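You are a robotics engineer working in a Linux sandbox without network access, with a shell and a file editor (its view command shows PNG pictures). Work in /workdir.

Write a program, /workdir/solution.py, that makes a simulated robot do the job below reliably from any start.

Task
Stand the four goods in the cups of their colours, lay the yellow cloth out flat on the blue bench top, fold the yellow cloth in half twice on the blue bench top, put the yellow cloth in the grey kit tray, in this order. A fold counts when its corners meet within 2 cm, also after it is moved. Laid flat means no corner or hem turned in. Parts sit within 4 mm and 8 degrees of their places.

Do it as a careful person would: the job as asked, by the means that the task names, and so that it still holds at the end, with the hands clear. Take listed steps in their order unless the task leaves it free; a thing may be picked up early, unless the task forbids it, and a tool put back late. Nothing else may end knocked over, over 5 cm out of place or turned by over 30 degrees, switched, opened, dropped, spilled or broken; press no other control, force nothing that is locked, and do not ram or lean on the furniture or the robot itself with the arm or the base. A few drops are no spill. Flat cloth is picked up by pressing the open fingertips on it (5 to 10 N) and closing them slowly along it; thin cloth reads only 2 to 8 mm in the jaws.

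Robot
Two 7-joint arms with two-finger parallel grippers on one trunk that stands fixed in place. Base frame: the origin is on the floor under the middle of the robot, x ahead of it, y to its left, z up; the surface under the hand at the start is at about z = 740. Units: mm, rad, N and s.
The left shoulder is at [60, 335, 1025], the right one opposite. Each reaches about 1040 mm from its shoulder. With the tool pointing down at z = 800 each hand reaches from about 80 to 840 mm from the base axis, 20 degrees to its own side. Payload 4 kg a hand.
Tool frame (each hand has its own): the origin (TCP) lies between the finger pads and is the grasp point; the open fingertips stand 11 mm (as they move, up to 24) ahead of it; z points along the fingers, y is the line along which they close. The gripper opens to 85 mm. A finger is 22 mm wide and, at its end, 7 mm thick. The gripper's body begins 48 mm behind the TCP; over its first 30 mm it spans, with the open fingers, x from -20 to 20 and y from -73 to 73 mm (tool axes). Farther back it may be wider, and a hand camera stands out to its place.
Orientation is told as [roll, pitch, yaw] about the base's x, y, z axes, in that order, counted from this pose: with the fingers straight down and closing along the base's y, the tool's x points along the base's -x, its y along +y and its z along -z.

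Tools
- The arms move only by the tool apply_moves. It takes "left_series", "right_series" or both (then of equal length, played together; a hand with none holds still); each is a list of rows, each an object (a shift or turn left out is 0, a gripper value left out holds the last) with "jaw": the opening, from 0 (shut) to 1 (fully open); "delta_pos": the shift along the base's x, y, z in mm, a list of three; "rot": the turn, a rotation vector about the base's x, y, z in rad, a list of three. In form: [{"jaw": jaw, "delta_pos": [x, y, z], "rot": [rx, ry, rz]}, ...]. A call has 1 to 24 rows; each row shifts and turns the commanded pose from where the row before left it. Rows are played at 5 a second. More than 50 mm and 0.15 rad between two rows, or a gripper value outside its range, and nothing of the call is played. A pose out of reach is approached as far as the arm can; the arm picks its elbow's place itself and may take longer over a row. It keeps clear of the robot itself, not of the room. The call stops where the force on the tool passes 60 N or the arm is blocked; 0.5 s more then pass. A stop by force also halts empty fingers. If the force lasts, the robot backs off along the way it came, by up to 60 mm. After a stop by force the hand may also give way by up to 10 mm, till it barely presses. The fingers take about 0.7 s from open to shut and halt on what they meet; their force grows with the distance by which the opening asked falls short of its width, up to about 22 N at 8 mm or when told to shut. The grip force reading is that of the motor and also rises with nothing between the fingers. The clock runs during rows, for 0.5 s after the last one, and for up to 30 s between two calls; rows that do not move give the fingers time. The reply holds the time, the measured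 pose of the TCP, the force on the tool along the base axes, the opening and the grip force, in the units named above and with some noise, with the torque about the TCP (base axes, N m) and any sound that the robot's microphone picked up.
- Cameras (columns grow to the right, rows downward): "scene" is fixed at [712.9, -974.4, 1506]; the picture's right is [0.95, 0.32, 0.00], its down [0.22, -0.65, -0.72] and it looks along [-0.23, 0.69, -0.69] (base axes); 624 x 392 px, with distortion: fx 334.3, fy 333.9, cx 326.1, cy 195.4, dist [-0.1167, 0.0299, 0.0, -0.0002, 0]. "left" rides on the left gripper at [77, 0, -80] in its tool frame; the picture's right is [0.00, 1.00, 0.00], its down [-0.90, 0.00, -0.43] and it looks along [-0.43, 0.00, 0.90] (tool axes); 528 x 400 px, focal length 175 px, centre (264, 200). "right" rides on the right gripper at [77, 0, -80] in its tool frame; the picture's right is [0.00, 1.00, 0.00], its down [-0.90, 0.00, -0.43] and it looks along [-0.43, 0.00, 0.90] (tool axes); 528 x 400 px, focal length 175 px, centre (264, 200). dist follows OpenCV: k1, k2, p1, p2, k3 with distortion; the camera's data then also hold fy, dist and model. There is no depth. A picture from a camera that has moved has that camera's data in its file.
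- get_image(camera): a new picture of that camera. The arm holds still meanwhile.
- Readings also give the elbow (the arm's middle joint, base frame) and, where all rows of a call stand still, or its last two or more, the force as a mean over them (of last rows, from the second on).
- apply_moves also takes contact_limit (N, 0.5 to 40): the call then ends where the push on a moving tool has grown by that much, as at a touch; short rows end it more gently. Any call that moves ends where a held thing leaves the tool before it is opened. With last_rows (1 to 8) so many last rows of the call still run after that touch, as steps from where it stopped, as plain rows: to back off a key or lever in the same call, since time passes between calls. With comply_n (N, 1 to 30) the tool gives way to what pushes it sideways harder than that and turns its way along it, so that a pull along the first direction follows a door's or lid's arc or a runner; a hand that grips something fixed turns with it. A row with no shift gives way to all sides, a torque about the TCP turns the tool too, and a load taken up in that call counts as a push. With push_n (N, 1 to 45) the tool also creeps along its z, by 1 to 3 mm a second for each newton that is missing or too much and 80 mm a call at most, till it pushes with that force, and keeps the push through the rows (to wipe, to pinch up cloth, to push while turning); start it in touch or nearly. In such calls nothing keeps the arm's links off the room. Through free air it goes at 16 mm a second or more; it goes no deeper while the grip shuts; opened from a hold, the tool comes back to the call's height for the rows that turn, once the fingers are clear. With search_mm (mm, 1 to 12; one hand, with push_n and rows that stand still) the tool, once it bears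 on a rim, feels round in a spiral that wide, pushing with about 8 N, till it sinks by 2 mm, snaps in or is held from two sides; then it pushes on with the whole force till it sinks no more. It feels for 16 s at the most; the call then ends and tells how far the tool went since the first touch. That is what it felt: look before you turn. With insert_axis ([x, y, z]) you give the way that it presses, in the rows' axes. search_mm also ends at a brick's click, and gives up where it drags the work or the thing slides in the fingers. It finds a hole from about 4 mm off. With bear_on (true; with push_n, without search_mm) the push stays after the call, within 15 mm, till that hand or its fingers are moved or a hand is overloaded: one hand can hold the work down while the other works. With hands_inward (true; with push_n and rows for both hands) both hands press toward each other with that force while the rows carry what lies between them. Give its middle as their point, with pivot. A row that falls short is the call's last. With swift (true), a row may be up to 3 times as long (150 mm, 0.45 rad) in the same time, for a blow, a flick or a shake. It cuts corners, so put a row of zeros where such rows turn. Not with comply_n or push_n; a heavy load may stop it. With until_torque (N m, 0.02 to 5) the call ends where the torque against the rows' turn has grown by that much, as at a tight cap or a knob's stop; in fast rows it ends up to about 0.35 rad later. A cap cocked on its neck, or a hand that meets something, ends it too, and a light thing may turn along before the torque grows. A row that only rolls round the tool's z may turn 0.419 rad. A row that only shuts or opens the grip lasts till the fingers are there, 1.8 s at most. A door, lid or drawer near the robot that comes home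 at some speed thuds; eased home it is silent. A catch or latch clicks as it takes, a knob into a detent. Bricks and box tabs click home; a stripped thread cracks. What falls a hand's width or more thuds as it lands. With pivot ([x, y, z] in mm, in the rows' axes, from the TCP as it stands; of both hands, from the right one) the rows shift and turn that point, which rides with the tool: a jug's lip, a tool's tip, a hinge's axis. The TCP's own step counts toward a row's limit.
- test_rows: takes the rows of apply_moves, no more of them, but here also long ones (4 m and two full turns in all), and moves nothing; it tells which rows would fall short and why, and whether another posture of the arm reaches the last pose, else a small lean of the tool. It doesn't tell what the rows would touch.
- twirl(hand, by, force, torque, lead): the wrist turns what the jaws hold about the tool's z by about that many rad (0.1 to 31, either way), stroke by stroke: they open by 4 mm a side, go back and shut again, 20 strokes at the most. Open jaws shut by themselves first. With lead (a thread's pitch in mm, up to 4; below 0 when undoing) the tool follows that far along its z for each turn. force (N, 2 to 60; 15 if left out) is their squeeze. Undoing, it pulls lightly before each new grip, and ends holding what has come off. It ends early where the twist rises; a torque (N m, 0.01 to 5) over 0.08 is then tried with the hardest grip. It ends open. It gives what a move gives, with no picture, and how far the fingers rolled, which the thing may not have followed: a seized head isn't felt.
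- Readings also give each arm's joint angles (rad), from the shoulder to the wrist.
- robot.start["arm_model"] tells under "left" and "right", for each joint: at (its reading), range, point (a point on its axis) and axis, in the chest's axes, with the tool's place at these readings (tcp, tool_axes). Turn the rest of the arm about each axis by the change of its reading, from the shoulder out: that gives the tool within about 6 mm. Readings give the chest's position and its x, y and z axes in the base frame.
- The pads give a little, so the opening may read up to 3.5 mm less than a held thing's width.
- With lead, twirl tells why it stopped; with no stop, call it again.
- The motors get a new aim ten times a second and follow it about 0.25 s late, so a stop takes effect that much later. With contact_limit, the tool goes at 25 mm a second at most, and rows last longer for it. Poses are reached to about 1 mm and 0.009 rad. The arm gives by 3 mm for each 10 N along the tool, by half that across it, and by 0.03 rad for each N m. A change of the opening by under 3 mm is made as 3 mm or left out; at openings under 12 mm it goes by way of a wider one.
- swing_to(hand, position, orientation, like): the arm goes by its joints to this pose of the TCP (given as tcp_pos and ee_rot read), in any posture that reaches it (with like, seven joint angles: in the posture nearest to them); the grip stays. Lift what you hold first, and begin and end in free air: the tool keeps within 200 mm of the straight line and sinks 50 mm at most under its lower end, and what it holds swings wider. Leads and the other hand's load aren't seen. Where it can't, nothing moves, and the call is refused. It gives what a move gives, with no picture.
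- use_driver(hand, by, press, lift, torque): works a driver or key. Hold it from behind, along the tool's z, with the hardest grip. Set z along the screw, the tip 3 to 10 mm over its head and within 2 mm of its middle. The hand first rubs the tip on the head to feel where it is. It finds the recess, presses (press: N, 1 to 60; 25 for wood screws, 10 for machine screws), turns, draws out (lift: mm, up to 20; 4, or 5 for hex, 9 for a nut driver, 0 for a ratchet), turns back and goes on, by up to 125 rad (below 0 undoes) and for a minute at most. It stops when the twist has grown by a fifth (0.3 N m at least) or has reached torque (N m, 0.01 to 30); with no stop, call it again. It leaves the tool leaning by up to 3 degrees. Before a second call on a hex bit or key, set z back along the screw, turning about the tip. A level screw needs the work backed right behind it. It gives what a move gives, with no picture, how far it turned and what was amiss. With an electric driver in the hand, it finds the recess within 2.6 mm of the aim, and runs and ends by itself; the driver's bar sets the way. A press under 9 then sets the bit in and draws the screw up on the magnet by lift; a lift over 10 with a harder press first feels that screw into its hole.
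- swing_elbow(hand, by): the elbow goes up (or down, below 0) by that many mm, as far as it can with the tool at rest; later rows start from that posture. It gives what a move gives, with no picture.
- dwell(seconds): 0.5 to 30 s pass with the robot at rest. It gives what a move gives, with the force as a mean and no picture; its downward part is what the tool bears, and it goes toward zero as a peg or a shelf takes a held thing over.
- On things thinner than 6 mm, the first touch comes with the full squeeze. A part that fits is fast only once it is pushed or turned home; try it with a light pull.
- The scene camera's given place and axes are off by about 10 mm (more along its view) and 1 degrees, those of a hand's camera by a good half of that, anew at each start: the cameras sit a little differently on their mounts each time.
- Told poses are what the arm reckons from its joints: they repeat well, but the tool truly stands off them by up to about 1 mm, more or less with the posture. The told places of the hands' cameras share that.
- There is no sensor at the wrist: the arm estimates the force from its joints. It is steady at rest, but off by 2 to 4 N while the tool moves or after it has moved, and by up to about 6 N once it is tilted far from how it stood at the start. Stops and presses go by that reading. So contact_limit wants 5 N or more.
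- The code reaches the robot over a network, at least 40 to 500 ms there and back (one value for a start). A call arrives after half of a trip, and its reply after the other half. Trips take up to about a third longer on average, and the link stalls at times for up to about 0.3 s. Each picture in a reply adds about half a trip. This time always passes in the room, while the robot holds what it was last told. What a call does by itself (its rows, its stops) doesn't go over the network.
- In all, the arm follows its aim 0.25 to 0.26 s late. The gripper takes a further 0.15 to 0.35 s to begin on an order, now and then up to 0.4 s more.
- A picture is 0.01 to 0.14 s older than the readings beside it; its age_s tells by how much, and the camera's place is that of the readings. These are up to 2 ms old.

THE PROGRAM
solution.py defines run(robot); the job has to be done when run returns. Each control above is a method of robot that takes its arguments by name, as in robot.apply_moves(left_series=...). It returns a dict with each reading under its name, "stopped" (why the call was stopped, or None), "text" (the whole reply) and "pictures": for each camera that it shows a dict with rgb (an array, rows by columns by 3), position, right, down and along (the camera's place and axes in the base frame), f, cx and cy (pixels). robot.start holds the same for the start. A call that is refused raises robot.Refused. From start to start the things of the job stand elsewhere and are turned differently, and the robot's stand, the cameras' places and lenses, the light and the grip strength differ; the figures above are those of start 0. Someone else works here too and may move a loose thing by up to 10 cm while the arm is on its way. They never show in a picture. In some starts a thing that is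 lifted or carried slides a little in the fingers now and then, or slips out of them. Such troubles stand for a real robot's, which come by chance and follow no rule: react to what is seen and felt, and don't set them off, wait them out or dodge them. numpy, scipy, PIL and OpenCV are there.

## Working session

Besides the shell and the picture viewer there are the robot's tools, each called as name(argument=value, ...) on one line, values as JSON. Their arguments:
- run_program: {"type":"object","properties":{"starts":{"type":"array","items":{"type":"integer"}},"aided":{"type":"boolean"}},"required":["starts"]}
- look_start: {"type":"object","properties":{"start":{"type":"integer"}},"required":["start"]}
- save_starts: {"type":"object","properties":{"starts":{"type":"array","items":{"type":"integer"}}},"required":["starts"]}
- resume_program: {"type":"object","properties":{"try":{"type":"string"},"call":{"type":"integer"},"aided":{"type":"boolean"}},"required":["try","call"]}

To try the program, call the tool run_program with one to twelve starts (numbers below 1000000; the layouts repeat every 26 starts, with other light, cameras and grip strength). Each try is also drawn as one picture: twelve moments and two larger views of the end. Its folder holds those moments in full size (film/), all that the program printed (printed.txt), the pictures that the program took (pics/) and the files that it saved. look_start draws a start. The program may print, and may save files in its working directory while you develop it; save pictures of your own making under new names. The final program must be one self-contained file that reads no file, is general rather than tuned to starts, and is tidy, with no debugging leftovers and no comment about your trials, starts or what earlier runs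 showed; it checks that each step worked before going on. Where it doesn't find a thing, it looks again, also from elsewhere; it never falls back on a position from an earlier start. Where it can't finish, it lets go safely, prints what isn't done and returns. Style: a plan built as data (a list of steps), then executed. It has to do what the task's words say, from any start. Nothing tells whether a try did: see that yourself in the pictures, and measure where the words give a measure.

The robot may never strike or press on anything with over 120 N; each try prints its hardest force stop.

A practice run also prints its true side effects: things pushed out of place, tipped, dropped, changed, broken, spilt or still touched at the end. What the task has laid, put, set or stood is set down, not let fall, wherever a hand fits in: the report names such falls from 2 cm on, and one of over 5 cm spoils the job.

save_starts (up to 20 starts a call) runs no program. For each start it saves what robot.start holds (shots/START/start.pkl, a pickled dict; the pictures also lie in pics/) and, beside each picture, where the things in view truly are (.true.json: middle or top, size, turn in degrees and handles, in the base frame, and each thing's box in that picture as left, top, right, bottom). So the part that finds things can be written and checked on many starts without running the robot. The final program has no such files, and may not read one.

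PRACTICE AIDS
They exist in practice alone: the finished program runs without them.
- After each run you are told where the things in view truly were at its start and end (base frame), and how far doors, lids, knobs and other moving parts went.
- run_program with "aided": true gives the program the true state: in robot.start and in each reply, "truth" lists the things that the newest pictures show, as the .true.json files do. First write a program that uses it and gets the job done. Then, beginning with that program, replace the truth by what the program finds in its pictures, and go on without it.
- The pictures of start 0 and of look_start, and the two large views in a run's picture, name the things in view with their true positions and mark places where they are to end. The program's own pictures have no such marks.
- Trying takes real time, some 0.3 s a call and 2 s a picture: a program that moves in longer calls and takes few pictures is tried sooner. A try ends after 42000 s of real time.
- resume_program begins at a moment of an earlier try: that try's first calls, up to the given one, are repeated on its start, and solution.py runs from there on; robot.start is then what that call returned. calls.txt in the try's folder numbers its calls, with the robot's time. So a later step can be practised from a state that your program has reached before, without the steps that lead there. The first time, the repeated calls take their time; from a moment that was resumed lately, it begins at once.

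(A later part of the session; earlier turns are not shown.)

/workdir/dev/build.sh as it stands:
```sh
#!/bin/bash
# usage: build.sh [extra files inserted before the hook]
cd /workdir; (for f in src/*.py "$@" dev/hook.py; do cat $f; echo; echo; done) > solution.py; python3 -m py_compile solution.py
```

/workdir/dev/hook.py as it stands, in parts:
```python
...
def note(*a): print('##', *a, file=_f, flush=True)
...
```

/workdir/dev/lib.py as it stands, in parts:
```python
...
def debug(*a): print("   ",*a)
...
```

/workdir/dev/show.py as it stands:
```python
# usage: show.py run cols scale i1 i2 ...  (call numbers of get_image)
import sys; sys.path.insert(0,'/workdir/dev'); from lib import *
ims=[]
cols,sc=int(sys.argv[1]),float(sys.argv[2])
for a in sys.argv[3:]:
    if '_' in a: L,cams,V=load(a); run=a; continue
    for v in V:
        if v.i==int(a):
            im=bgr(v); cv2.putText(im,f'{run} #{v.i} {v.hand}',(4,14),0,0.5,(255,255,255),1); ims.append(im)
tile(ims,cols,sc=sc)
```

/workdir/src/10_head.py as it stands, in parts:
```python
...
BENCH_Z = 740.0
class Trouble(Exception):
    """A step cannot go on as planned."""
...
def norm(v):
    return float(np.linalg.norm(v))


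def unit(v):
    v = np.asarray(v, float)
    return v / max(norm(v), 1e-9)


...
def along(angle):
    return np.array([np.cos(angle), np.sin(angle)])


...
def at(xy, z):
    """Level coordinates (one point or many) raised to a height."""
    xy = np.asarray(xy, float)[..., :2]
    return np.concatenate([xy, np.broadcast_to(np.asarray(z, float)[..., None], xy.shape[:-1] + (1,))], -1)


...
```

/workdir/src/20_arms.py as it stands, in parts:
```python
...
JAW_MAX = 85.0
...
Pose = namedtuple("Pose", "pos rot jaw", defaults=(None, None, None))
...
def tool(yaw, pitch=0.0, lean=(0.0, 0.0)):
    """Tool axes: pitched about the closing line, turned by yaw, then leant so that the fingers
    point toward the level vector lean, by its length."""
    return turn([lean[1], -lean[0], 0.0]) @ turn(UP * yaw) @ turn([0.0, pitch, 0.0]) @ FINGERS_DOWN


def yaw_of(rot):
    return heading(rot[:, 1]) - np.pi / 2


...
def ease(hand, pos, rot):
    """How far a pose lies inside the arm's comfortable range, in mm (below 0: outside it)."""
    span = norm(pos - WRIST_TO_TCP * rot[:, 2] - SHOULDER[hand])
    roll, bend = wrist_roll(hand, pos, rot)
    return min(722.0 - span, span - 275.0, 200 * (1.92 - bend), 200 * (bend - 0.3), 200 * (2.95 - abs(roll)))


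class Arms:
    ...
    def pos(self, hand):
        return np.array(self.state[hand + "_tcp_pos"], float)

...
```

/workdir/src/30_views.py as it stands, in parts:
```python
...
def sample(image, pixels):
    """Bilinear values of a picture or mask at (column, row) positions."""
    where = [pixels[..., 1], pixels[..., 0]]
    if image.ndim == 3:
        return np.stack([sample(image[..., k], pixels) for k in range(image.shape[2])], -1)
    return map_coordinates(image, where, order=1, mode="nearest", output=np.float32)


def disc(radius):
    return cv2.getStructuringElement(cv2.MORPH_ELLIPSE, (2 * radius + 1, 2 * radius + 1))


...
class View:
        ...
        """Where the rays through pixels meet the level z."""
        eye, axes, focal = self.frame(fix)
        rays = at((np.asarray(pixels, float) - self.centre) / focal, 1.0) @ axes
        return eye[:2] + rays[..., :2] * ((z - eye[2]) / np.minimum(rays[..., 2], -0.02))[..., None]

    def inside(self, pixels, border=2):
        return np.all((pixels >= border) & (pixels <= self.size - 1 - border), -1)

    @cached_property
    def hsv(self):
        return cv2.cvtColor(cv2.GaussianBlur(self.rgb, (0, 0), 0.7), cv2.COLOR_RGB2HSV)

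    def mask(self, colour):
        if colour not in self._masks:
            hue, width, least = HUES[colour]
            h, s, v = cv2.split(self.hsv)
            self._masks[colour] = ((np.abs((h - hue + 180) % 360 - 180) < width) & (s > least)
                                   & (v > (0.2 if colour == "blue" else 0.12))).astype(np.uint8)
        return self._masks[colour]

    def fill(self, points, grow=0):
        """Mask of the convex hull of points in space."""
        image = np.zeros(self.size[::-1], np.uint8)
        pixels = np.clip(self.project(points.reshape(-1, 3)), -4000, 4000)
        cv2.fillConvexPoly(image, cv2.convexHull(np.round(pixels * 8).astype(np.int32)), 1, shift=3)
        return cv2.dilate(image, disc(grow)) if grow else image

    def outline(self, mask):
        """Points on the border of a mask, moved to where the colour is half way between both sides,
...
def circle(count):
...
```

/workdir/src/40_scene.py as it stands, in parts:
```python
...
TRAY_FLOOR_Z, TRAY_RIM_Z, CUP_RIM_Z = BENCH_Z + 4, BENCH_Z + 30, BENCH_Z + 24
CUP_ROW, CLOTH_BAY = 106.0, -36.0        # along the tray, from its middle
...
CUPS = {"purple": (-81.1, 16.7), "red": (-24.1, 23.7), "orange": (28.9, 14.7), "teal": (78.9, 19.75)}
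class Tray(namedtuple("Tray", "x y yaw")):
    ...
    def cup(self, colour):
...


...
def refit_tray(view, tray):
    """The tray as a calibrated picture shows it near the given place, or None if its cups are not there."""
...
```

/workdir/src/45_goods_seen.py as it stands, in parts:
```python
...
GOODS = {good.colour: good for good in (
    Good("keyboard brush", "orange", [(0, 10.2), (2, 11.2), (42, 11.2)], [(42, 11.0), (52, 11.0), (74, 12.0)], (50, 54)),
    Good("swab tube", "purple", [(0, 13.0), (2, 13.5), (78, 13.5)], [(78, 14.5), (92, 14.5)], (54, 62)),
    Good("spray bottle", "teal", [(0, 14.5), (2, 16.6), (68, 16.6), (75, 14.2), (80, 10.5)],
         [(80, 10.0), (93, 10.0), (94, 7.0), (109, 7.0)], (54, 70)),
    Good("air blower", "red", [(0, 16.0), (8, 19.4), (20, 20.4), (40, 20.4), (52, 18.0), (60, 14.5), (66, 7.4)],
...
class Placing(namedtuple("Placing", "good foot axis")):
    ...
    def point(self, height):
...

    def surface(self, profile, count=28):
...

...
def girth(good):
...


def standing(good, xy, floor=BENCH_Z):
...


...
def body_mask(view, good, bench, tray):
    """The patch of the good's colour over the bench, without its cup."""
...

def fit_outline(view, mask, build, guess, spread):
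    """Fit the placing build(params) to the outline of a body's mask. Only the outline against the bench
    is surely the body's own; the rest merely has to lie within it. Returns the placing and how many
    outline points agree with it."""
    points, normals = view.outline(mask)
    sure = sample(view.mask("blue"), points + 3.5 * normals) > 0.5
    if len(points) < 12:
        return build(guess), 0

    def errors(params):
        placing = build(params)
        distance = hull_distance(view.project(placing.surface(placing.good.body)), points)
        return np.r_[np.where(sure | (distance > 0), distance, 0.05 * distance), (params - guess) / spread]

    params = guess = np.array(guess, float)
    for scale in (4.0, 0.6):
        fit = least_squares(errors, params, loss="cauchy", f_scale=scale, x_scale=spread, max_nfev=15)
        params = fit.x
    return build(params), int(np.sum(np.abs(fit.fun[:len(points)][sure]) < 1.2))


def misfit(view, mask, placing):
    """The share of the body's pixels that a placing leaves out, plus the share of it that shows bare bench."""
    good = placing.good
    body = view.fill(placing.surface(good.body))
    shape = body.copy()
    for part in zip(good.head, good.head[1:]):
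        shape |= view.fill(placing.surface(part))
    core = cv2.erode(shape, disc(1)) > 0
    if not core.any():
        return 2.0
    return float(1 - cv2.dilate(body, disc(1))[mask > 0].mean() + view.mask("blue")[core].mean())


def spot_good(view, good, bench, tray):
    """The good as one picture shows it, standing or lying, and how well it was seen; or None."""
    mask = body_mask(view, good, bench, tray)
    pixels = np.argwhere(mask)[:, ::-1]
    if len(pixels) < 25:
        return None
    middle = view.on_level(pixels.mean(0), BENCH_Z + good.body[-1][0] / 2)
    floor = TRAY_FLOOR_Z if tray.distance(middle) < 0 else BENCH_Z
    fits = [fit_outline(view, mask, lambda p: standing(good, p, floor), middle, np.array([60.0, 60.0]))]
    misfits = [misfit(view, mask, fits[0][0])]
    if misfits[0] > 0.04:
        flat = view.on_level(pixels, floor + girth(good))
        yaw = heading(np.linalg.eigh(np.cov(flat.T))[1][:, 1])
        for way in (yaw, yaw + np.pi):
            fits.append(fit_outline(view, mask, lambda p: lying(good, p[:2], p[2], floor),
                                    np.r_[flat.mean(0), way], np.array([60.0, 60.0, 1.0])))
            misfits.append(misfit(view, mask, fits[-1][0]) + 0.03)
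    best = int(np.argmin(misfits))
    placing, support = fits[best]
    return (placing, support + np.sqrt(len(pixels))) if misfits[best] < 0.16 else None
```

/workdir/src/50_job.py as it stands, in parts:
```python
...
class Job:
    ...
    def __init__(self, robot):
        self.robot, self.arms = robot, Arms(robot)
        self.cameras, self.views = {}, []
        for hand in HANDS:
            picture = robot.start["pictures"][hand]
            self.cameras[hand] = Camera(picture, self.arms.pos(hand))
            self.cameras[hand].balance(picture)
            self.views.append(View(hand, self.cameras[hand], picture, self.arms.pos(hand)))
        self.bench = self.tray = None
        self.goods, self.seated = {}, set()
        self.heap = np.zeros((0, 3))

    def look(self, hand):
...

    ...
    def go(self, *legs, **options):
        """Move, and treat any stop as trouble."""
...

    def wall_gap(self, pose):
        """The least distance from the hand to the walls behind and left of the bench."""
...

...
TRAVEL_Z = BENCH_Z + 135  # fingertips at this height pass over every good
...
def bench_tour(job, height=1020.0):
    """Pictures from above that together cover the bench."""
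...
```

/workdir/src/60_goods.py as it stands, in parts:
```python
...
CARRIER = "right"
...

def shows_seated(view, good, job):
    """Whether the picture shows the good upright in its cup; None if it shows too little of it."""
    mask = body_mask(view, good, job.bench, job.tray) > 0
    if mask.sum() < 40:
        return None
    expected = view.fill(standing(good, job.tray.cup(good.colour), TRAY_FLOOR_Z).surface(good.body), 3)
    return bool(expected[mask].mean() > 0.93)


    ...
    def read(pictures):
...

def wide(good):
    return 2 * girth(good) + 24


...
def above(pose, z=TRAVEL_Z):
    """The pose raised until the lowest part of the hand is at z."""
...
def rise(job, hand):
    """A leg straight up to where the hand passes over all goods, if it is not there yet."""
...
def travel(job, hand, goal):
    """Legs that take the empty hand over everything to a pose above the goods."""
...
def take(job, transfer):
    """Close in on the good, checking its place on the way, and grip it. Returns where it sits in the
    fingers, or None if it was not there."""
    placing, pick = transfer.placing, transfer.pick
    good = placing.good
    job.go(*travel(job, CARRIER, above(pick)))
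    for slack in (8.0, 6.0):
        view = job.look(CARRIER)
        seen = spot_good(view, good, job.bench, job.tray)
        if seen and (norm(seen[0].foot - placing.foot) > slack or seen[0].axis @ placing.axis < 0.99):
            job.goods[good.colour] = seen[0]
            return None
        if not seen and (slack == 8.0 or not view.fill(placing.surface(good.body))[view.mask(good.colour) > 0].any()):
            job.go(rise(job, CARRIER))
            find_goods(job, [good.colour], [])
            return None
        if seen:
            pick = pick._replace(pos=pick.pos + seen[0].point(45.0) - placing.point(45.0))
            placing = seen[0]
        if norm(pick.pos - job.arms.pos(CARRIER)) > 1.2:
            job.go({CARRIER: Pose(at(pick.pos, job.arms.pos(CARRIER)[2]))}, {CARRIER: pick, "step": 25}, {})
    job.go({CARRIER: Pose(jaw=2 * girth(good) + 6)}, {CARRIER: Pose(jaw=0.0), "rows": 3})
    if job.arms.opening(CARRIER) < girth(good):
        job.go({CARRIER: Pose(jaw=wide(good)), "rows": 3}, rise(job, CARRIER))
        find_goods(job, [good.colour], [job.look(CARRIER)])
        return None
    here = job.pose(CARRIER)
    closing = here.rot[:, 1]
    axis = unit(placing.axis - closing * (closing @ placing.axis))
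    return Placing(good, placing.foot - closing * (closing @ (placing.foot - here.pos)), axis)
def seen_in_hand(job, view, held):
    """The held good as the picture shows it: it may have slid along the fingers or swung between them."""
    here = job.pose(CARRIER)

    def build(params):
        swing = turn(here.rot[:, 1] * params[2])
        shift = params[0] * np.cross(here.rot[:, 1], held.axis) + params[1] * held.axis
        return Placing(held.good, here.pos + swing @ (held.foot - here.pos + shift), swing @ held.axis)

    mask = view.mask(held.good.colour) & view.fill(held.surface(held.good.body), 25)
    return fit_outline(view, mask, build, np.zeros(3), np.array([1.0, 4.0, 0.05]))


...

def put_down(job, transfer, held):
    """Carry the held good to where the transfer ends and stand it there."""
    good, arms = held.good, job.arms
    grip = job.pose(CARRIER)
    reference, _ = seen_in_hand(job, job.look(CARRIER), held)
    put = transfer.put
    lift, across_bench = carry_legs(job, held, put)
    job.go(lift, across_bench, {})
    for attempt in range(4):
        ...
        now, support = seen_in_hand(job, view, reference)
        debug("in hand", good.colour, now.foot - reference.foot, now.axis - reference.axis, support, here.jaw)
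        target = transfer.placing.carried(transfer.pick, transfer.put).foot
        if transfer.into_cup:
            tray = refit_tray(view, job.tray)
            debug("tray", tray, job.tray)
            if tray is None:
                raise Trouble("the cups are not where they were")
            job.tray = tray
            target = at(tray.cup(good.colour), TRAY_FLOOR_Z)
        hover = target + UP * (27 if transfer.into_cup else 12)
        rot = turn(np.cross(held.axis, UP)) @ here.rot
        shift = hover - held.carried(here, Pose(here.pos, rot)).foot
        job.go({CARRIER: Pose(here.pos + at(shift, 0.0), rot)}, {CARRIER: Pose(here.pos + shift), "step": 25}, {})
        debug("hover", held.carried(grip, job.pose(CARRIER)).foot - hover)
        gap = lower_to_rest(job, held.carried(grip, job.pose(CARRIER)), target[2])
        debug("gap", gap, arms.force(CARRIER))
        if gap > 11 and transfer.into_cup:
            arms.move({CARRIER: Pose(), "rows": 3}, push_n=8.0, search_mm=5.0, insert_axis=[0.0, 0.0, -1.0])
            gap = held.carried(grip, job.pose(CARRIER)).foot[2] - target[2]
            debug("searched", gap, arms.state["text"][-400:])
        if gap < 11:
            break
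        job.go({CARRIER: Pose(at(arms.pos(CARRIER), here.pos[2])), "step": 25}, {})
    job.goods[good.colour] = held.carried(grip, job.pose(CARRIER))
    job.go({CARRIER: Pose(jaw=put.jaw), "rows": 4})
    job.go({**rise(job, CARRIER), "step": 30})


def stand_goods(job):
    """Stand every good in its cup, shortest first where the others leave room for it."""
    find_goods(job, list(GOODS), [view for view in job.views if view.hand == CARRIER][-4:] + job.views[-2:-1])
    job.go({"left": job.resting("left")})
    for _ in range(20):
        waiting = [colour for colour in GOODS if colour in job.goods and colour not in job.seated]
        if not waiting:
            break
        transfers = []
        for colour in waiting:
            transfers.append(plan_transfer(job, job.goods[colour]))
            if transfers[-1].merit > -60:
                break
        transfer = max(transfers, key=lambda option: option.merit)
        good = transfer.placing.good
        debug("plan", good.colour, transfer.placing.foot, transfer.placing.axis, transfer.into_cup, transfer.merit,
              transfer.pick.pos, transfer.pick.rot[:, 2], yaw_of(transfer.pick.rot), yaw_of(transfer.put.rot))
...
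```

View /workdir/view/a.png

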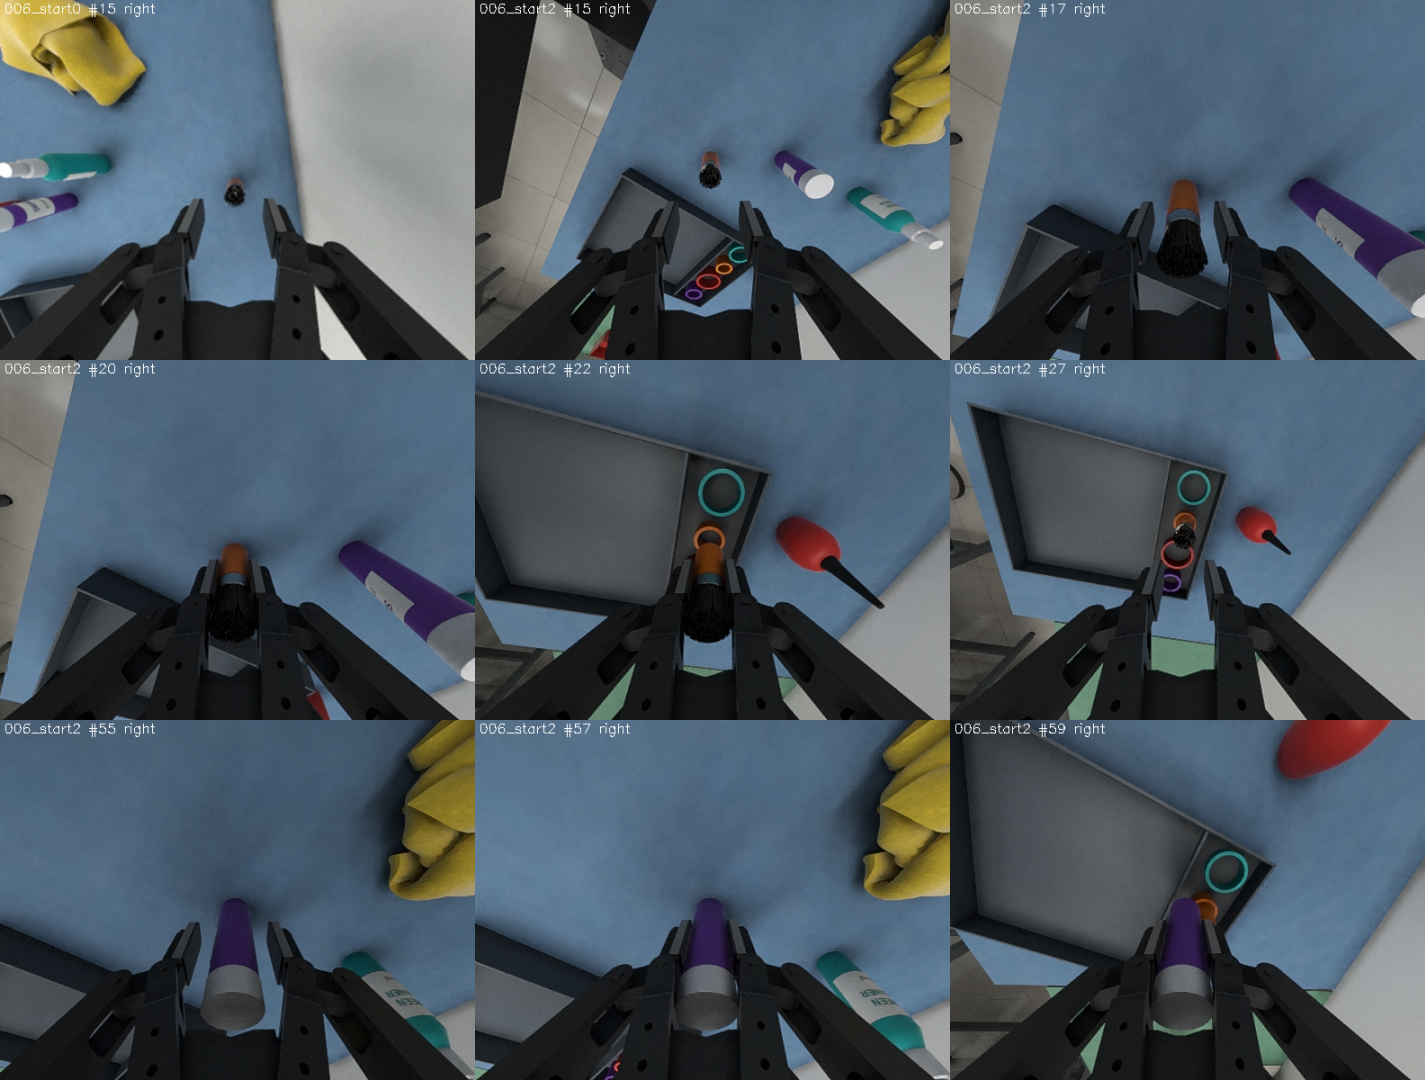

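```bash
cd /workdir && python3 - <<'EOF'
import re
p='src/45_goods_seen.py'; s=open(p).read()
s=s.replace("(109, 7.0)], (54, 70))","(109, 7.0)], (62, 70))")
s=s.replace('''def fit_outline(view, mask, build, guess, spread):
    """Fit the placing build(params) to the outline of a body's mask. Only the outline against the bench
    is surely the body's own; the rest merely has to lie within it. Returns the placing and how many
    outline points agree with it."""
    points, normals = view.outline(mask)
    sure = sample(view.mask("blue"), points + 3.5 * normals) > 0.5
''','''def fit_outline(view, mask, ground, build, guess, spread):
    """Fit the placing build(params) to the outline of a body's mask. Only the outline against the mask
    of the ground is surely the body's own; the rest merely has to lie within it. Returns the placing
    and how many outline points agree with it."""
    points, normals = view.outline(mask)
    sure = sample(ground, points + 3.5 * normals) > 0.5
''')
s=s.replace('''def misfit(view, mask, placing):
    """The share of the body's pixels that a placing leaves out, plus the share of it that shows bare bench."""
    good = placing.good
    body = view.fill(placing.surface(good.body))
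    shape = body.copy()
    for part in zip(good.head, good.head[1:]):
        shape |= view.fill(placing.surface(part))
    core = cv2.erode(shape, disc(1)) > 0
    if not core.any():
        return 2.0
    return float(1 - cv2.dilate(body, disc(1))[mask > 0].mean() + view.mask("blue")[core].mean())
''','''def bare_share(view, placing):
    """The share of a placing's silhouette that shows bare bench."""
    shape = view.fill(placing.surface(placing.good.body))
    for part in zip(placing.good.head, placing.good.head[1:]):
        shape |= view.fill(placing.surface(part))
    core = cv2.erode(shape, disc(1)) > 0
    return float(view.mask("blue")[core].mean()) if core.any() else 1.0


def misfit(view, mask, placing):
    """The share of the body's pixels that a placing leaves out, plus the share of it that shows bare bench."""
    return 1 - view.fill(placing.surface(placing.good.body), 1)[mask > 0].mean() + bare_share(view, placing)
''')
s=s.replace('''    fits = [fit_outline(view, mask, lambda p''','''    ground = view.mask("blue") if floor == BENCH_Z else view.mask("blue") | view.backdrop
    fits = [fit_outline(view, mask, ground, lambda p''')
s=s.replace("fits.append(fit_outline(view, mask, lambda","fits.append(fit_outline(view, mask, ground, lambda")
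open(p,'w').write(s)

p='src/30_views.py'; s=open(p).read()
s=s.replace('''    def fill(self''','''    @cached_property
    def backdrop(self):
        """Mask of greys that are neither as dark as the fingers nor as light as a label."""
        _, s, v = cv2.split(self.hsv)
        return ((s < 0.3) & (v > 0.14) & (v < 0.5)).astype(np.uint8)

    def fill(self''')
open(p,'w').write(s)

p='src/60_goods.py'; s=open(p).read()
a=s.index('def shows_seated'); b=s.index('def wide(')
s=s[:a]+'''def in_cup(job, colour):
    return standing(GOODS[colour], job.tray.cup(colour), TRAY_FLOOR_Z)


def set_tray(job, tray):
    """Note where the tray is, along with the goods that stand in it."""
    job.tray = tray
    job.goods.update({colour: in_cup(job, colour) for colour in job.seated})


def shows_seated(job, view, colour):
    """Whether a picture from the side shows the good upright in its cup."""
    good = GOODS[colour]
    mask = body_mask(view, good, job.bench, job.tray) > 0
    return mask.sum() >= 30 and view.fill(in_cup(job, colour).surface(good.body), 2)[mask].mean() > 0.9


def find_goods(job, colours, views):
    """Note where the pictures show these goods, touring the bench for any that they miss."""
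    tours = itertools.chain(bench_tour(job), bench_tour(job, 900.0))
    job.lost |= set(colours)
    while True:
        for colour in job.lost & set(colours):
            sightings = [s for s in (spot_good(v, GOODS[colour], job.bench, job.tray) for v in views) if s]
            if sightings:
                job.goods[colour] = max(sightings, key=lambda sighting: sighting[1])[0]
                job.lost.remove(colour)
        views = list(itertools.islice(tours, 1)) if job.lost & set(colours) else []
        if not views:
            return


'''+s[b:]
a=s.index("    job.go(*travel(job, CARRIER, above(pick)))"); b=s.index('    job.go({CARRIER: Pose(jaw=2 * girth(good) + 6)}')
s=s[:a]+'''    stations = [above(pick), pick]
    if placing.upright and pick.rot[2, 0] > 0.1:
        # Pitched like this, the camera would look straight down on the good's head and miss its body.
        rot = tool(yaw_of(pick.rot))
        stations.insert(0, above(Pose(pick.pos + 25 * rot[:, 0], rot, pick.jaw)))
    job.go(*travel(job, CARRIER, stations[0]), {})
    for index in range(len(stations)):
        view = job.look(CARRIER)
        seen = spot_good(view, good, job.bench, job.tray)
        debug("seen", seen and seen[0].foot, seen and seen[1], bare_share(view, placing))
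        if seen and norm(seen[0].foot - placing.foot) < 7 and seen[0].axis @ placing.axis > 0.99:
            if unit(view.eye - placing.point(40.0)) @ placing.axis < 0.96:
                stations = [s._replace(pos=s.pos + seen[0].point(45.0) - placing.point(45.0)) for s in stations]
                placing = seen[0]
        elif seen or bare_share(view, placing) > 0.25:
            job.go(rise(job, CARRIER))
            find_goods(job, [good.colour], [view])
            return None
        goal = stations[min(index + 1, len(stations) - 1)]
        if norm(goal.pos - job.arms.pos(CARRIER)) > 1.2:
            job.go({CARRIER: Pose(at(goal.pos, max(job.arms.pos(CARRIER)[2], goal.pos[2])), goal.rot)},
                   {CARRIER: goal, "step": 25}, {})
'''+s[b:]
s=s.replace('''    return fit_outline(view, mask, build, np''','''    cup = job.tray.cup(held.good.colour) + circle(24) * (CUPS[held.good.colour][1] + 3)
    ground = (view.mask("blue") | view.backdrop) & ~view.fill(np.array([at(cup, TRAY_FLOOR_Z), at(cup, CUP_RIM_Z)]), 2)
    return fit_outline(view, mask, ground, build, np''')
s=s.replace("            job.tray = tray\n","            set_tray(job, tray)\n")
s=s.replace('''    job.go({**rise(job, CARRIER), "step": 30})
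''','''    job.go({**rise(job, CARRIER), "step": 30})
    return gap < 11


def check_cups(job):
    """Look at the row of cups from the side and note which goods stand in them."""
    job.seated = set()
    for turned in (0.0, -0.5, 0.5):
        yaw = job.tray.yaw + turned + np.pi
        rot = tool(yaw, -0.1)
        pose = Pose(at(job.tray.point(CUP_ROW, 0) + 110 * along(yaw), TRAVEL_Z + 30), rot, JAW_MAX)
        job.go(*travel(job, CARRIER, pose), {})
        view = job.look(CARRIER)
        tray = refit_tray(view, job.tray)
        debug("check", tray, job.tray)
        job.seated |= {colour for colour in GOODS if shows_seated(job, view, colour)}
        if len(job.seated) == len(GOODS):
            return
''')
a=s.index("            put_down(job, transfer, held)")
s=s[:a]+'''            stood = put_down(job, transfer, held)
        except Trouble as trouble:
            note(f"{good.name}: {trouble}")
            raise
        if transfer.into_cup and stood:
            job.seated.add(good.colour)
            set_tray(job, job.tray)
        else:
            find_goods(job, [good.colour], [job.look(CARRIER)])
    check_cups(job)
    missing = [GOODS[colour].name for colour in GOODS if colour not in job.seated]
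    if missing:
        raise Trouble("not in its cup: " + ", ".join(missing))
'''
s=s.replace("if colour in job.goods and colour not in job.seated]","if colour not in job.lost | job.seated]")
open(p,'w').write(s)
p='src/50_job.py'; s=open(p).read()
s=s.replace("self.goods, self.seated = {}, set()","self.goods, self.seated, self.lost = {}, set(), set()")
open(p,'w').write(s)
EOF
python3 - <<'EOF'
import sys; sys.path.insert(0,'/workdir/dev')
from lib import *
print(tool(0,0.3)[:,0], tool(0,0.3)[:,2])
EOF
dev/build.sh
```

```text
[-0.96  0.    0.3 ] [-0.3   0.   -0.96]
```

```bash
cd /workdir && python3 - <<'EOF'
p='src/60_goods.py'; s=open(p).read()
a=s.index("    for turned in (0.0, -0.5, 0.5):"); b=s.index("        job.go(*travel(job, CARRIER, pose), {})\n        view = job.look(CARRIER)\n        tray = refit")
s=s[:a]+'''    yaws = job.tray.yaw + np.array([-0.15, 0.15, -0.5, 0.5, np.pi, np.pi - 0.5, np.pi + 0.5])
    poses = [Pose(at(job.tray.point(CUP_ROW, 0) - 70 * along(yaw), TRAVEL_Z + 20), tool(yaw), JAW_MAX) for yaw in yaws]
    for pose in [pose for pose in poses if ease(CARRIER, pose.pos, pose.rot) > 0 and job.wall_gap(pose) > 15][:3]:
'''+s[b:]
open(p,'w').write(s)
EOF
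dev/build.sh
```

```text
(no output)
```

run_program(starts=[0,1,2,3,4,5,6,10], aided=true)

```text
start 0: the program ran to its end; ended at 20 s after 14 calls; force stops 0; side effects: none; picture: runs/007_start0/film.png
truly, at the start (base frame, mm): teal spray bottle middle [541.0, -56.0, 794.0], turned -56.0 degrees; orange keyboard brush middle [745.0, -133.0, 779.0], turned 116.0 degrees; red air blower middle [387.0, -106.0, 796.0], turned -158.0 degrees; purple swab tube middle [469.0, -104.0, 786.0], turned 141.0 degrees; yellow cloth middle [554.0, 109.0, 761.0], its own corners [[528.0, 75.0, 741.0], [626.0, 55.0, 741.0], [534.0, 49.0, 741.0], [510.0, 249.0, 741.0]], 24% lying open; blue bench top top [555.0, -55.0, 740.0], turned -90.0 degrees; grey kit tray top [429.0, -345.0, 744.0], turned -90.0 degrees; grey kit tray middle [465.0, -345.0, 755.0], turned -90.0 degrees
truly, at the end (base frame, mm): teal spray bottle middle [541.0, -56.0, 794.0], turned -56.0 degrees; orange keyboard brush middle [745.0, -133.0, 779.0], turned 116.0 degrees; red air blower middle [387.0, -106.0, 796.0], turned -158.0 degrees; purple swab tube middle [469.0, -104.0, 786.0], turned 141.0 degrees; yellow cloth middle [554.0, 109.0, 761.0], its own corners [[528.0, 75.0, 741.0], [626.0, 55.0, 741.0], [534.0, 49.0, 741.0], [510.0, 249.0, 741.0]], 24% lying open; blue bench top top [555.0, -55.0, 740.0], turned -90.0 degrees; grey kit tray top [429.0, -345.0, 744.0], turned -90.0 degrees; grey kit tray middle [465.0, -345.0, 755.0], turned -90.0 degrees

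start 1: the program ran to its end; ended at 67 s after 39 calls; force stops 0; side effects: none; picture: runs/007_start1/film.png
truly, at the start (base frame, mm): teal spray bottle middle [861.0, -117.0, 794.0], turned 150.0 degrees; orange keyboard brush middle [639.0, -76.0, 779.0], turned 112.0 degrees; red air blower middle [539.0, -30.0, 796.0], turned -55.0 degrees; purple swab tube middle [643.0, -129.0, 786.0], turned 140.0 degrees; yellow cloth middle [659.0, 121.0, 765.0], its own corners [[613.0, 96.0, 741.0], [697.0, 53.0, 741.0], [611.0, 76.0, 775.0], [702.0, 255.0, 743.0]], 23% lying open; blue bench top top [705.0, -5.0, 740.0], turned -90.0 degrees; grey kit tray top [579.0, -295.0, 744.0], turned -90.0 degrees; grey kit tray middle [615.0, -295.0, 755.0], turned -90.0 degrees
truly, at the end (base frame, mm): teal spray bottle middle [861.0, -117.0, 794.0], turned 150.0 degrees; orange keyboard brush middle [721.0, -267.0, 783.0], turned 106.0 degrees; red air blower middle [539.0, -30.0, 796.0], turned -55.0 degrees; purple swab tube middle [721.0, -376.0, 790.0], turned 116.0 degrees; yellow cloth middle [659.0, 121.0, 765.0], its own corners [[613.0, 96.0, 741.0], [697.0, 53.0, 741.0], [611.0, 76.0, 775.0], [702.0, 255.0, 743.0]], 23% lying open; blue bench top top [705.0, -5.0, 740.0], turned -90.0 degrees; grey kit tray top [579.0, -295.0, 744.0], turned -90.0 degrees; grey kit tray middle [615.0, -295.0, 755.0], turned -90.0 degrees

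start 2: the program ran to its end; ended at 44 s after 32 calls; force stops 0; side effects: none; picture: runs/007_start2/film.png
truly, at the start (base frame, mm): teal spray bottle middle [706.0, -3.0, 794.0], turned -160.0 degrees; orange keyboard brush middle [465.0, -101.0, 779.0], turned 68.0 degrees; red air blower middle [715.0, -242.0, 796.0], turned 25.0 degrees; purple swab tube middle [556.0, -35.0, 786.0], turned 19.0 degrees; yellow cloth middle [611.0, 158.0, 766.0], its own corners [[584.0, 125.0, 741.0], [682.0, 102.0, 741.0], [579.0, 91.0, 774.0], [604.0, 272.0, 742.0]], 19% lying open; blue bench top top [605.0, -5.0, 740.0], turned -90.0 degrees; grey kit tray top [479.0, -295.0, 744.0], turned -90.0 degrees; grey kit tray middle [515.0, -295.0, 755.0], turned -90.0 degrees
truly, at the end (base frame, mm): teal spray bottle middle [706.0, -3.0, 794.0], turned -160.0 degrees; orange keyboard brush middle [621.0, -266.0, 784.0], turned 46.0 degrees; red air blower middle [715.0, -242.0, 796.0], turned 25.0 degrees; purple swab tube middle [479.0, -113.0, 757.0], turned 134.0 degrees; yellow cloth middle [611.0, 158.0, 766.0], its own corners [[584.0, 125.0, 741.0], [682.0, 102.0, 741.0], [579.0, 91.0, 774.0], [604.0, 272.0, 742.0]], 19% lying open; blue bench top top [605.0, -5.0, 740.0], turned -90.0 degrees; grey kit tray top [479.0, -295.0, 744.0], turned -90.0 degrees; grey kit tray middle [515.0, -295.0, 755.0], turned -90.0 degrees

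start 3: the program ran to its end; ended at 50 s after 33 calls; force stops 0; side effects: none; picture: runs/007_start3/film.png
truly, at the start (base frame, mm): teal spray bottle middle [714.0, -79.0, 794.0], turned 163.0 degrees; orange keyboard brush middle [592.0, -41.0, 779.0], turned 65.0 degrees; red air blower middle [823.0, -162.0, 796.0], turned 114.0 degrees; purple swab tube middle [428.0, -155.0, 786.0], turned -10.0 degrees; yellow cloth middle [603.0, 101.0, 760.0], its own corners [[558.0, 76.0, 741.0], [634.0, 20.0, 741.0], [564.0, 50.0, 765.0], [645.0, 255.0, 742.0]], 24% lying open; blue bench top top [655.0, -55.0, 740.0], turned -90.0 degrees; grey kit tray top [529.0, -345.0, 744.0], turned -90.0 degrees; grey kit tray middle [565.0, -345.0, 755.0], turned -90.0 degrees
truly, at the end (base frame, mm): teal spray bottle middle [714.0, -79.0, 794.0], turned 163.0 degrees; orange keyboard brush middle [672.0, -316.0, 783.0], turned 38.0 degrees; red air blower middle [823.0, -162.0, 796.0], turned 114.0 degrees; purple swab tube middle [613.0, -366.0, 790.0], turned -43.0 degrees; yellow cloth middle [603.0, 101.0, 760.0], its own corners [[558.0, 76.0, 741.0], [634.0, 20.0, 741.0], [564.0, 50.0, 765.0], [645.0, 255.0, 742.0]], 24% lying open; blue bench top top [655.0, -55.0, 740.0], turned -90.0 degrees; grey kit tray top [529.0, -345.0, 744.0], turned -90.0 degrees; grey kit tray middle [565.0, -345.0, 755.0], turned -90.0 degrees; red scrap tray middle [635.0, -820.0, 754.0], turned -90.0 degrees

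start 4: the program ran to its end; ended at 77 s after 45 calls; force stops 0; side effects: ck spray is still touched; picture: runs/007_start4/film.png
truly, at the start (base frame, mm): teal spray bottle middle [599.0, -152.0, 794.0], turned 38.0 degrees; orange keyboard brush middle [658.0, -190.0, 779.0], turned -27.0 degrees; red air blower middle [806.0, -264.0, 796.0], turned 120.0 degrees; purple swab tube middle [409.0, -172.0, 786.0], turned -106.0 degrees; yellow cloth middle [564.0, 165.0, 763.0], its own corners [[519.0, 130.0, 741.0], [600.0, 76.0, 741.0], [526.0, 100.0, 776.0], [579.0, 299.0, 742.0]], 22% lying open; blue bench top top [655.0, -55.0, 740.0], turned -90.0 degrees; grey kit tray top [529.0, -345.0, 744.0], turned -90.0 degrees; grey kit tray middle [565.0, -345.0, 755.0], turned -90.0 degrees
truly, at the end (base frame, mm): teal spray bottle middle [671.0, -266.0, 840.0], turned 25.0 degrees; orange keyboard brush middle [671.0, -316.0, 783.0], turned -38.0 degrees; red air blower middle [806.0, -264.0, 796.0], turned 120.0 degrees; purple swab tube middle [672.0, -426.0, 790.0], turned -139.0 degrees; yellow cloth middle [564.0, 165.0, 763.0], its own corners [[519.0, 130.0, 741.0], [600.0, 76.0, 741.0], [526.0, 100.0, 776.0], [579.0, 299.0, 742.0]], 22% lying open; blue bench top top [655.0, -55.0, 740.0], turned -90.0 degrees; grey kit tray top [529.0, -345.0, 744.0], turned -90.0 degrees; grey kit tray middle [565.0, -345.0, 755.0], turned -90.0 degrees

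start 5: the program ran to its end; ended at 103 s after 62 calls; force stops 0; side effects: ck blower is still touched; picture: runs/007_start5/film.png
truly, at the start (base frame, mm): teal spray bottle middle [696.0, -45.0, 794.0], turned -1.0 degrees; orange keyboard brush middle [619.0, -188.0, 779.0], turned 175.0 degrees; red air blower middle [736.0, -174.0, 796.0], turned -34.0 degrees; purple swab tube middle [586.0, -87.0, 786.0], turned 108.0 degrees; yellow cloth middle [653.0, 75.0, 765.0], its own corners [[601.0, 59.0, 741.0], [674.0, 0.0, 741.0], [605.0, -6.0, 758.0], [733.0, 206.0, 743.0]], 20% lying open; blue bench top top [705.0, -55.0, 740.0], turned -90.0 degrees; grey kit tray top [579.0, -345.0, 744.0], turned -90.0 degrees; grey kit tray middle [615.0, -345.0, 755.0], turned -90.0 degrees
truly, at the end (base frame, mm): teal spray bottle middle [721.0, -265.0, 798.0], turned 14.0 degrees; orange keyboard brush middle [721.0, -317.0, 783.0], turned 163.0 degrees; red air blower middle [719.0, -371.0, 931.0], turned -73.0 degrees; purple swab tube middle [721.0, -427.0, 790.0], turned 75.0 degrees; yellow cloth middle [653.0, 75.0, 765.0], its own corners [[601.0, 59.0, 741.0], [674.0, 0.0, 741.0], [605.0, -6.0, 758.0], [733.0, 206.0, 743.0]], 20% lying open; grey kit tray top [579.0, -345.0, 744.0], turned -90.0 degrees; grey kit tray middle [615.0, -345.0, 755.0], turned -90.0 degrees

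start 6: the program ran to its end; ended at 74 s after 45 calls; force stops 0; side effects: ck spray is still touched; picture: runs/007_start6/film.png
truly, at the start (base frame, mm): teal spray bottle middle [492.0, -139.0, 794.0], turned -84.0 degrees; orange keyboard brush middle [713.0, -96.0, 779.0], turned 71.0 degrees; red air blower middle [514.0, -10.0, 796.0], turned 30.0 degrees; purple swab tube middle [562.0, -79.0, 786.0], turned -69.0 degrees; yellow cloth middle [478.0, 134.0, 766.0], its own corners [[439.0, 101.0, 741.0], [524.0, 48.0, 743.0], [441.0, 47.0, 766.0], [475.0, 258.0, 741.0]], 19% lying open; blue bench top top [555.0, -5.0, 740.0], turned -90.0 degrees; grey kit tray top [429.0, -295.0, 744.0], turned -90.0 degrees; grey kit tray middle [465.0, -295.0, 755.0], turned -90.0 degrees
truly, at the end (base frame, mm): teal spray bottle middle [571.0, -215.0, 840.0], turned -95.0 degrees; orange keyboard brush middle [572.0, -267.0, 783.0], turned 59.0 degrees; red air blower middle [514.0, -10.0, 796.0], turned 30.0 degrees; purple swab tube middle [571.0, -376.0, 790.0], turned -135.0 degrees; yellow cloth middle [478.0, 134.0, 766.0], its own corners [[439.0, 101.0, 741.0], [524.0, 48.0, 743.0], [441.0, 47.0, 766.0], [475.0, 258.0, 741.0]], 19% lying open; blue bench top top [555.0, -5.0, 740.0], turned -90.0 degrees; grey kit tray top [429.0, -295.0, 744.0], turned -90.0 degrees; grey kit tray middle [465.0, -295.0, 755.0], turned -90.0 degrees

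start 10: the program ran to its end; ended at 48 s after 36 calls; force stops 0; side effects: ck swabs is still touched; picture: runs/007_start10/film.png
truly, at the start (base frame, mm): teal spray bottle middle [559.0, -45.0, 794.0], turned -119.0 degrees; orange keyboard brush middle [581.0, -260.0, 779.0], turned -64.0 degrees; red air blower middle [701.0, -128.0, 796.0], turned -79.0 degrees; purple swab tube middle [526.0, -177.0, 786.0], turned 121.0 degrees; yellow cloth middle [436.0, 216.0, 761.0], its own corners [[386.0, 187.0, 741.0], [467.0, 135.0, 741.0], [378.0, 168.0, 741.0], [481.0, 339.0, 741.0]], 22% lying open; blue bench top top [505.0, -5.0, 740.0], turned -90.0 degrees; grey kit tray top [362.0, -72.0, 744.0], turned -174.0 degrees; grey kit tray middle [366.0, -108.0, 755.0], turned -174.0 degrees
truly, at the end (base frame, mm): teal spray bottle middle [559.0, -45.0, 794.0], turned -119.0 degrees; orange keyboard brush middle [407.0, -210.0, 784.0], turned -52.0 degrees; red air blower middle [701.0, -128.0, 796.0], turned -79.0 degrees; purple swab tube middle [297.0, -223.0, 886.0], turned 116.0 degrees; yellow cloth middle [436.0, 216.0, 761.0], its own corners [[386.0, 187.0, 741.0], [467.0, 135.0, 741.0], [378.0, 168.0, 741.0], [481.0, 339.0, 741.0]], 22% lying open; blue bench top top [505.0, -5.0, 740.0], turned -90.0 degrees; grey kit tray top [362.0, -72.0, 744.0], turned -174.0 degrees; grey kit tray middle [366.0, -108.0, 755.0], turned -174.0 degrees
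```

```bash
cd /workdir && for s in 0 1 2 3 4 5 6 10; do echo "=== $s"; tail -n 12 runs/007_start$s/dbg.txt | cut -c1-210; done
```

```text
=== 0
9 get_image {'camera': 'right'}
10 t10.9 mv12  l[488, 265, 895] w85.1 F[1, 1, 0] e278 r[546, -351, 881] w85.1 F[1, 1, -1] e-411 
11 get_image {'camera': 'left'}
12 get_image {'camera': 'right'}
## Done: find the bench and the tray.
13 t16.8 mv14  l[400, 303, 1080] w85.1 F[0, -1, 1] e334 
    plan orange [ 747.21 -131.74  740.  ] [0. 0. 1.] True 1.43 [ 747.21 -131.74  792.  ] [ 0.06  0.29 -0.96] -1.76 -1.21
14 t20.4 mv13  r[741, -117, 901] w46.2 F[0, 1, 1] e-215  right hand out of reach, approached as far as the arm can: row 11 (row 11: joint 4 at its end (1 is at the shoulder); short by 14.0 mm and 0.052 rad)
## keyboard brush: right hand out of reach, approached as far as the arm can
## Stopped: right hand out of reach, approached as far as the arm can.
## Not done: stand the four goods in their cups
wall 25 cpu 3
=== 1
35 t58.2 mv5  r[721, -377, 826] w30.4 F[1, 1, -1] e-465 
    hover [ 0.34 -0.17 -0.1 ]
36 t60.7 mv7 {'contact_limit': 6.0} r[722, -376, 799] w30.4 F[0, 1, 0] e-468 stopped in row 7 (right hand): the force on the tool changed by as much as was asked; the commanded pose now lies on the row's line, 
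    gap 0.20 [0.1 0.9 0.5]
37 t62.7 mv4  r[721, -376, 799] w36.4 F[0, 1, 1] e-468 
38 t64.3 mv4  r[721, -376, 899] w36.4 F[2, 0, -1] e-450 
    plan teal [ 860.69 -116.76  740.  ] [0. 0. 1.] True 2.10 [ 860.69 -116.76  802.  ] [ 0.37  0.53 -0.76] -2.18 -4.47
39 t66.8 mv10  r[772, -283, 896] w57.2 F[0, 0, 1] e-318  right hand out of reach, approached as far as the arm can: row 4 (row 4: joint 4 at its end (1 is at the shoulder); short by 31.0 mm and 0.07 rad)
## spray bottle: right hand out of reach, approached as far as the arm can
## Stopped: right hand out of reach, approached as far as the arm can.
## Not done: stand the four goods in their cups
wall 83 cpu 5
=== 2
    seen [553.99 -33.85 740.  ] 67.60 0.00
28 t39.5 mv7  r[555, -34, 794] w51.5 F[-1, -1, 2] e-244 
29 get_image {'camera': 'right'}
    seen [554.11 -33.41 740.  ] 226.86 0.01
30 t41.8 mv4  r[555, -34, 794] w29.7 F[-1, -1, 2] e-244 
    held [554.  -33.5 740. ] 29.70
31 get_image {'camera': 'right'}
32 t44.4 mv15  r[593, -233, 895] w0.0 F[0, 1, 1] e-364 stopped in row 10 (right hand): the held thing left the tool; the commanded pose is now the measured one heard: thud
## swab tube: stopped in row 10 (right hand): the held thing left the tool; the commanded pose is now the measured one
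## Stopped: stopped in row 10 (right hand): the held thing left the tool; the commanded pose is now the measured one.
## Not done: stand the four goods in their cups
wall 57 cpu 5
=== 3
    seen [ 428.81 -155.54  740.  ] 45.56 0.00
29 t44.4 mv7  r[429, -156, 793] w51.6 F[0, -1, 0] e-322 
30 get_image {'camera': 'right'}
    seen [ 429.11 -155.43  740.  ] 154.09 0.00
31 t46.7 mv4  r[429, -156, 793] w31.3 F[-1, -1, 0] e-322 
    held [ 428.66 -155.73  740.  ] 31.30
32 get_image {'camera': 'right'}
33 t50.4 mv14  r[672, -427, 839] w0.0 F[2, 0, -1] e-460 stopped in row 14 (right hand): the held thing left the tool; the commanded pose is now the measured one
## swab tube: stopped in row 14 (right hand): the held thing left the tool; the commanded pose is now the measured one
## Stopped: stopped in row 14 (right hand): the held thing left the tool; the commanded pose is now the measured one.
## Not done: stand the four goods in their cups
wall 67 cpu 5
=== 4
    seen [ 598.94 -151.75  740.  ] 207.56 0.00
42 t73.2 mv4  r[599, -152, 807] w32.3 F[0, 1, 0] e-357 
    held [ 598.73 -151.86  740.  ] 32.30
43 get_image {'camera': 'right'}
44 t76.1 mv7  r[671, -266, 852] w32.3 F[0, 0, -2] e-402 
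45 get_image {'camera': 'right'}
    in hand teal [-10.04  42.73  11.59] [ 0.17 -0.73 -0.26] 42 32.30
    tray None [ 565.12 -345.14   -0.  ]
## spray bottle: the cups are not where they were
## Stopped: the cups are not where they were.
## Not done: stand the four goods in their cups
wall 91 cpu 6
=== 5
    seen [ 734.3  -173.33  740.  ] 182.32 0.07
59 t99.0 mv4  r[735, -174, 790] w40.3 F[0, 0, 1] e-269 
    held [ 734.07 -173.78  740.  ] 40.30
60 get_image {'camera': 'right'}
61 t102.6 mv12  r[718, -370, 925] w40.3 F[-1, 2, 0] e-333 
62 get_image {'camera': 'right'}
    in hand red [-2.54  5.88  8.68] [ 0.1  -0.24 -0.13] 65 40.30
    tray None [ 613.11 -345.36   -0.  ]
## air blower: the cups are not where they were
## Stopped: the cups are not where they were.
## Not done: stand the four goods in their cups
wall 126 cpu 7
=== 6
    seen [ 492.76 -139.27  740.  ] 152.74 0.00
42 t71.1 mv4  r[493, -140, 807] w32.8 F[-1, -1, 0] e-328 
    held [ 492.9  -139.18  740.  ] 32.80
43 get_image {'camera': 'right'}
44 t73.8 mv7  r[571, -216, 852] w32.8 F[-2, 0, -1] e-378 
45 get_image {'camera': 'right'}
    in hand teal [ -8.23  23.05 -24.25] [ 0.19 -0.51 -0.27] 21 32.80
    tray None [ 465.3  -294.93    0.  ]
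## spray bottle: the cups are not where they were
## Stopped: the cups are not where they were.
## Not done: stand the four goods in their cups
wall 96 cpu 6
=== 10
    seen [ 526.67 -176.47  740.  ] 77.23 0.00
33 t44.5 mv4  r[527, -176, 794] w30.8 F[0, 2, -1] e-408 
    held [ 526.65 -176.57  740.  ] 30.80
34 get_image {'camera': 'right'}
35 t47.7 mv12  r[298, -222, 895] w30.8 F[-1, 3, -2] e-474 
36 get_image {'camera': 'right'}
    in hand purple [-17.22   3.56  -1.14] [ 0.3  -0.06 -0.03] 30 30.80
    tray None [ 366.04 -107.5    -1.46]
## swab tube: the cups are not where they were
## Stopped: the cups are not where they were.
## Not done: stand the four goods in their cups
wall 62 cpu 5
```

```bash
cd /workdir && python3 dev/show.py 4 0.85 007_start4 43 45 007_start5 57 58 60 62 007_start6 43 45 007_start10 34 36 007_start1 32 34; grep -h "in hand" runs/007_*/dbg.txt
```

```text
    in hand orange [-1.98  8.52 12.42] [ 0.05 -0.2  -0.01] 43 24.10
    in hand purple [-1.64 28.37 -6.13] [ 0.04 -0.61 -0.21] 36 30.40
    in hand orange [-17.86  35.3   13.79] [ 0.37 -0.72 -0.43] 33 23.60
    in hand purple [-17.22   3.56  -1.14] [ 0.3  -0.06 -0.03] 30 30.80
    in hand orange [-9.12 36.04 13.85] [ 0.19 -0.73 -0.38] 30 23.90
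    in hand orange [-6.04 39.4  36.17] [ 0.16 -1.07 -1.05] 44 24.10
    in hand orange [-5.14 32.74  7.85] [ 0.12 -0.77 -0.38] 47 23.20
    in hand purple [ 0.88 38.08 -2.43] [-0.01 -0.48 -0.24] 34 29.60
    in hand teal [-10.04  42.73  11.59] [ 0.17 -0.73 -0.26] 42 32.30
    in hand orange [-5.29 33.97  9.83] [ 0.12 -0.74 -0.34] 34 24.10
    in hand purple [ 0.33 23.66 -4.27] [-0.   -0.31 -0.03] 13 29.70
    in hand teal [-0.    0.28  2.2 ] [-0.    0.04  0.  ] 28 31.70
    in hand red [-2.54  5.88  8.68] [ 0.1  -0.24 -0.13] 65 40.30
    in hand orange [-9.06 34.    9.  ] [ 0.2  -0.76 -0.39] 34 23.20
    in hand purple [ -1.1   26.32 -13.61] [ 0.03 -0.69 -0.25] 84 30.10
    in hand teal [ -8.23  23.05 -24.25] [ 0.19 -0.51 -0.27] 21 32.80
```

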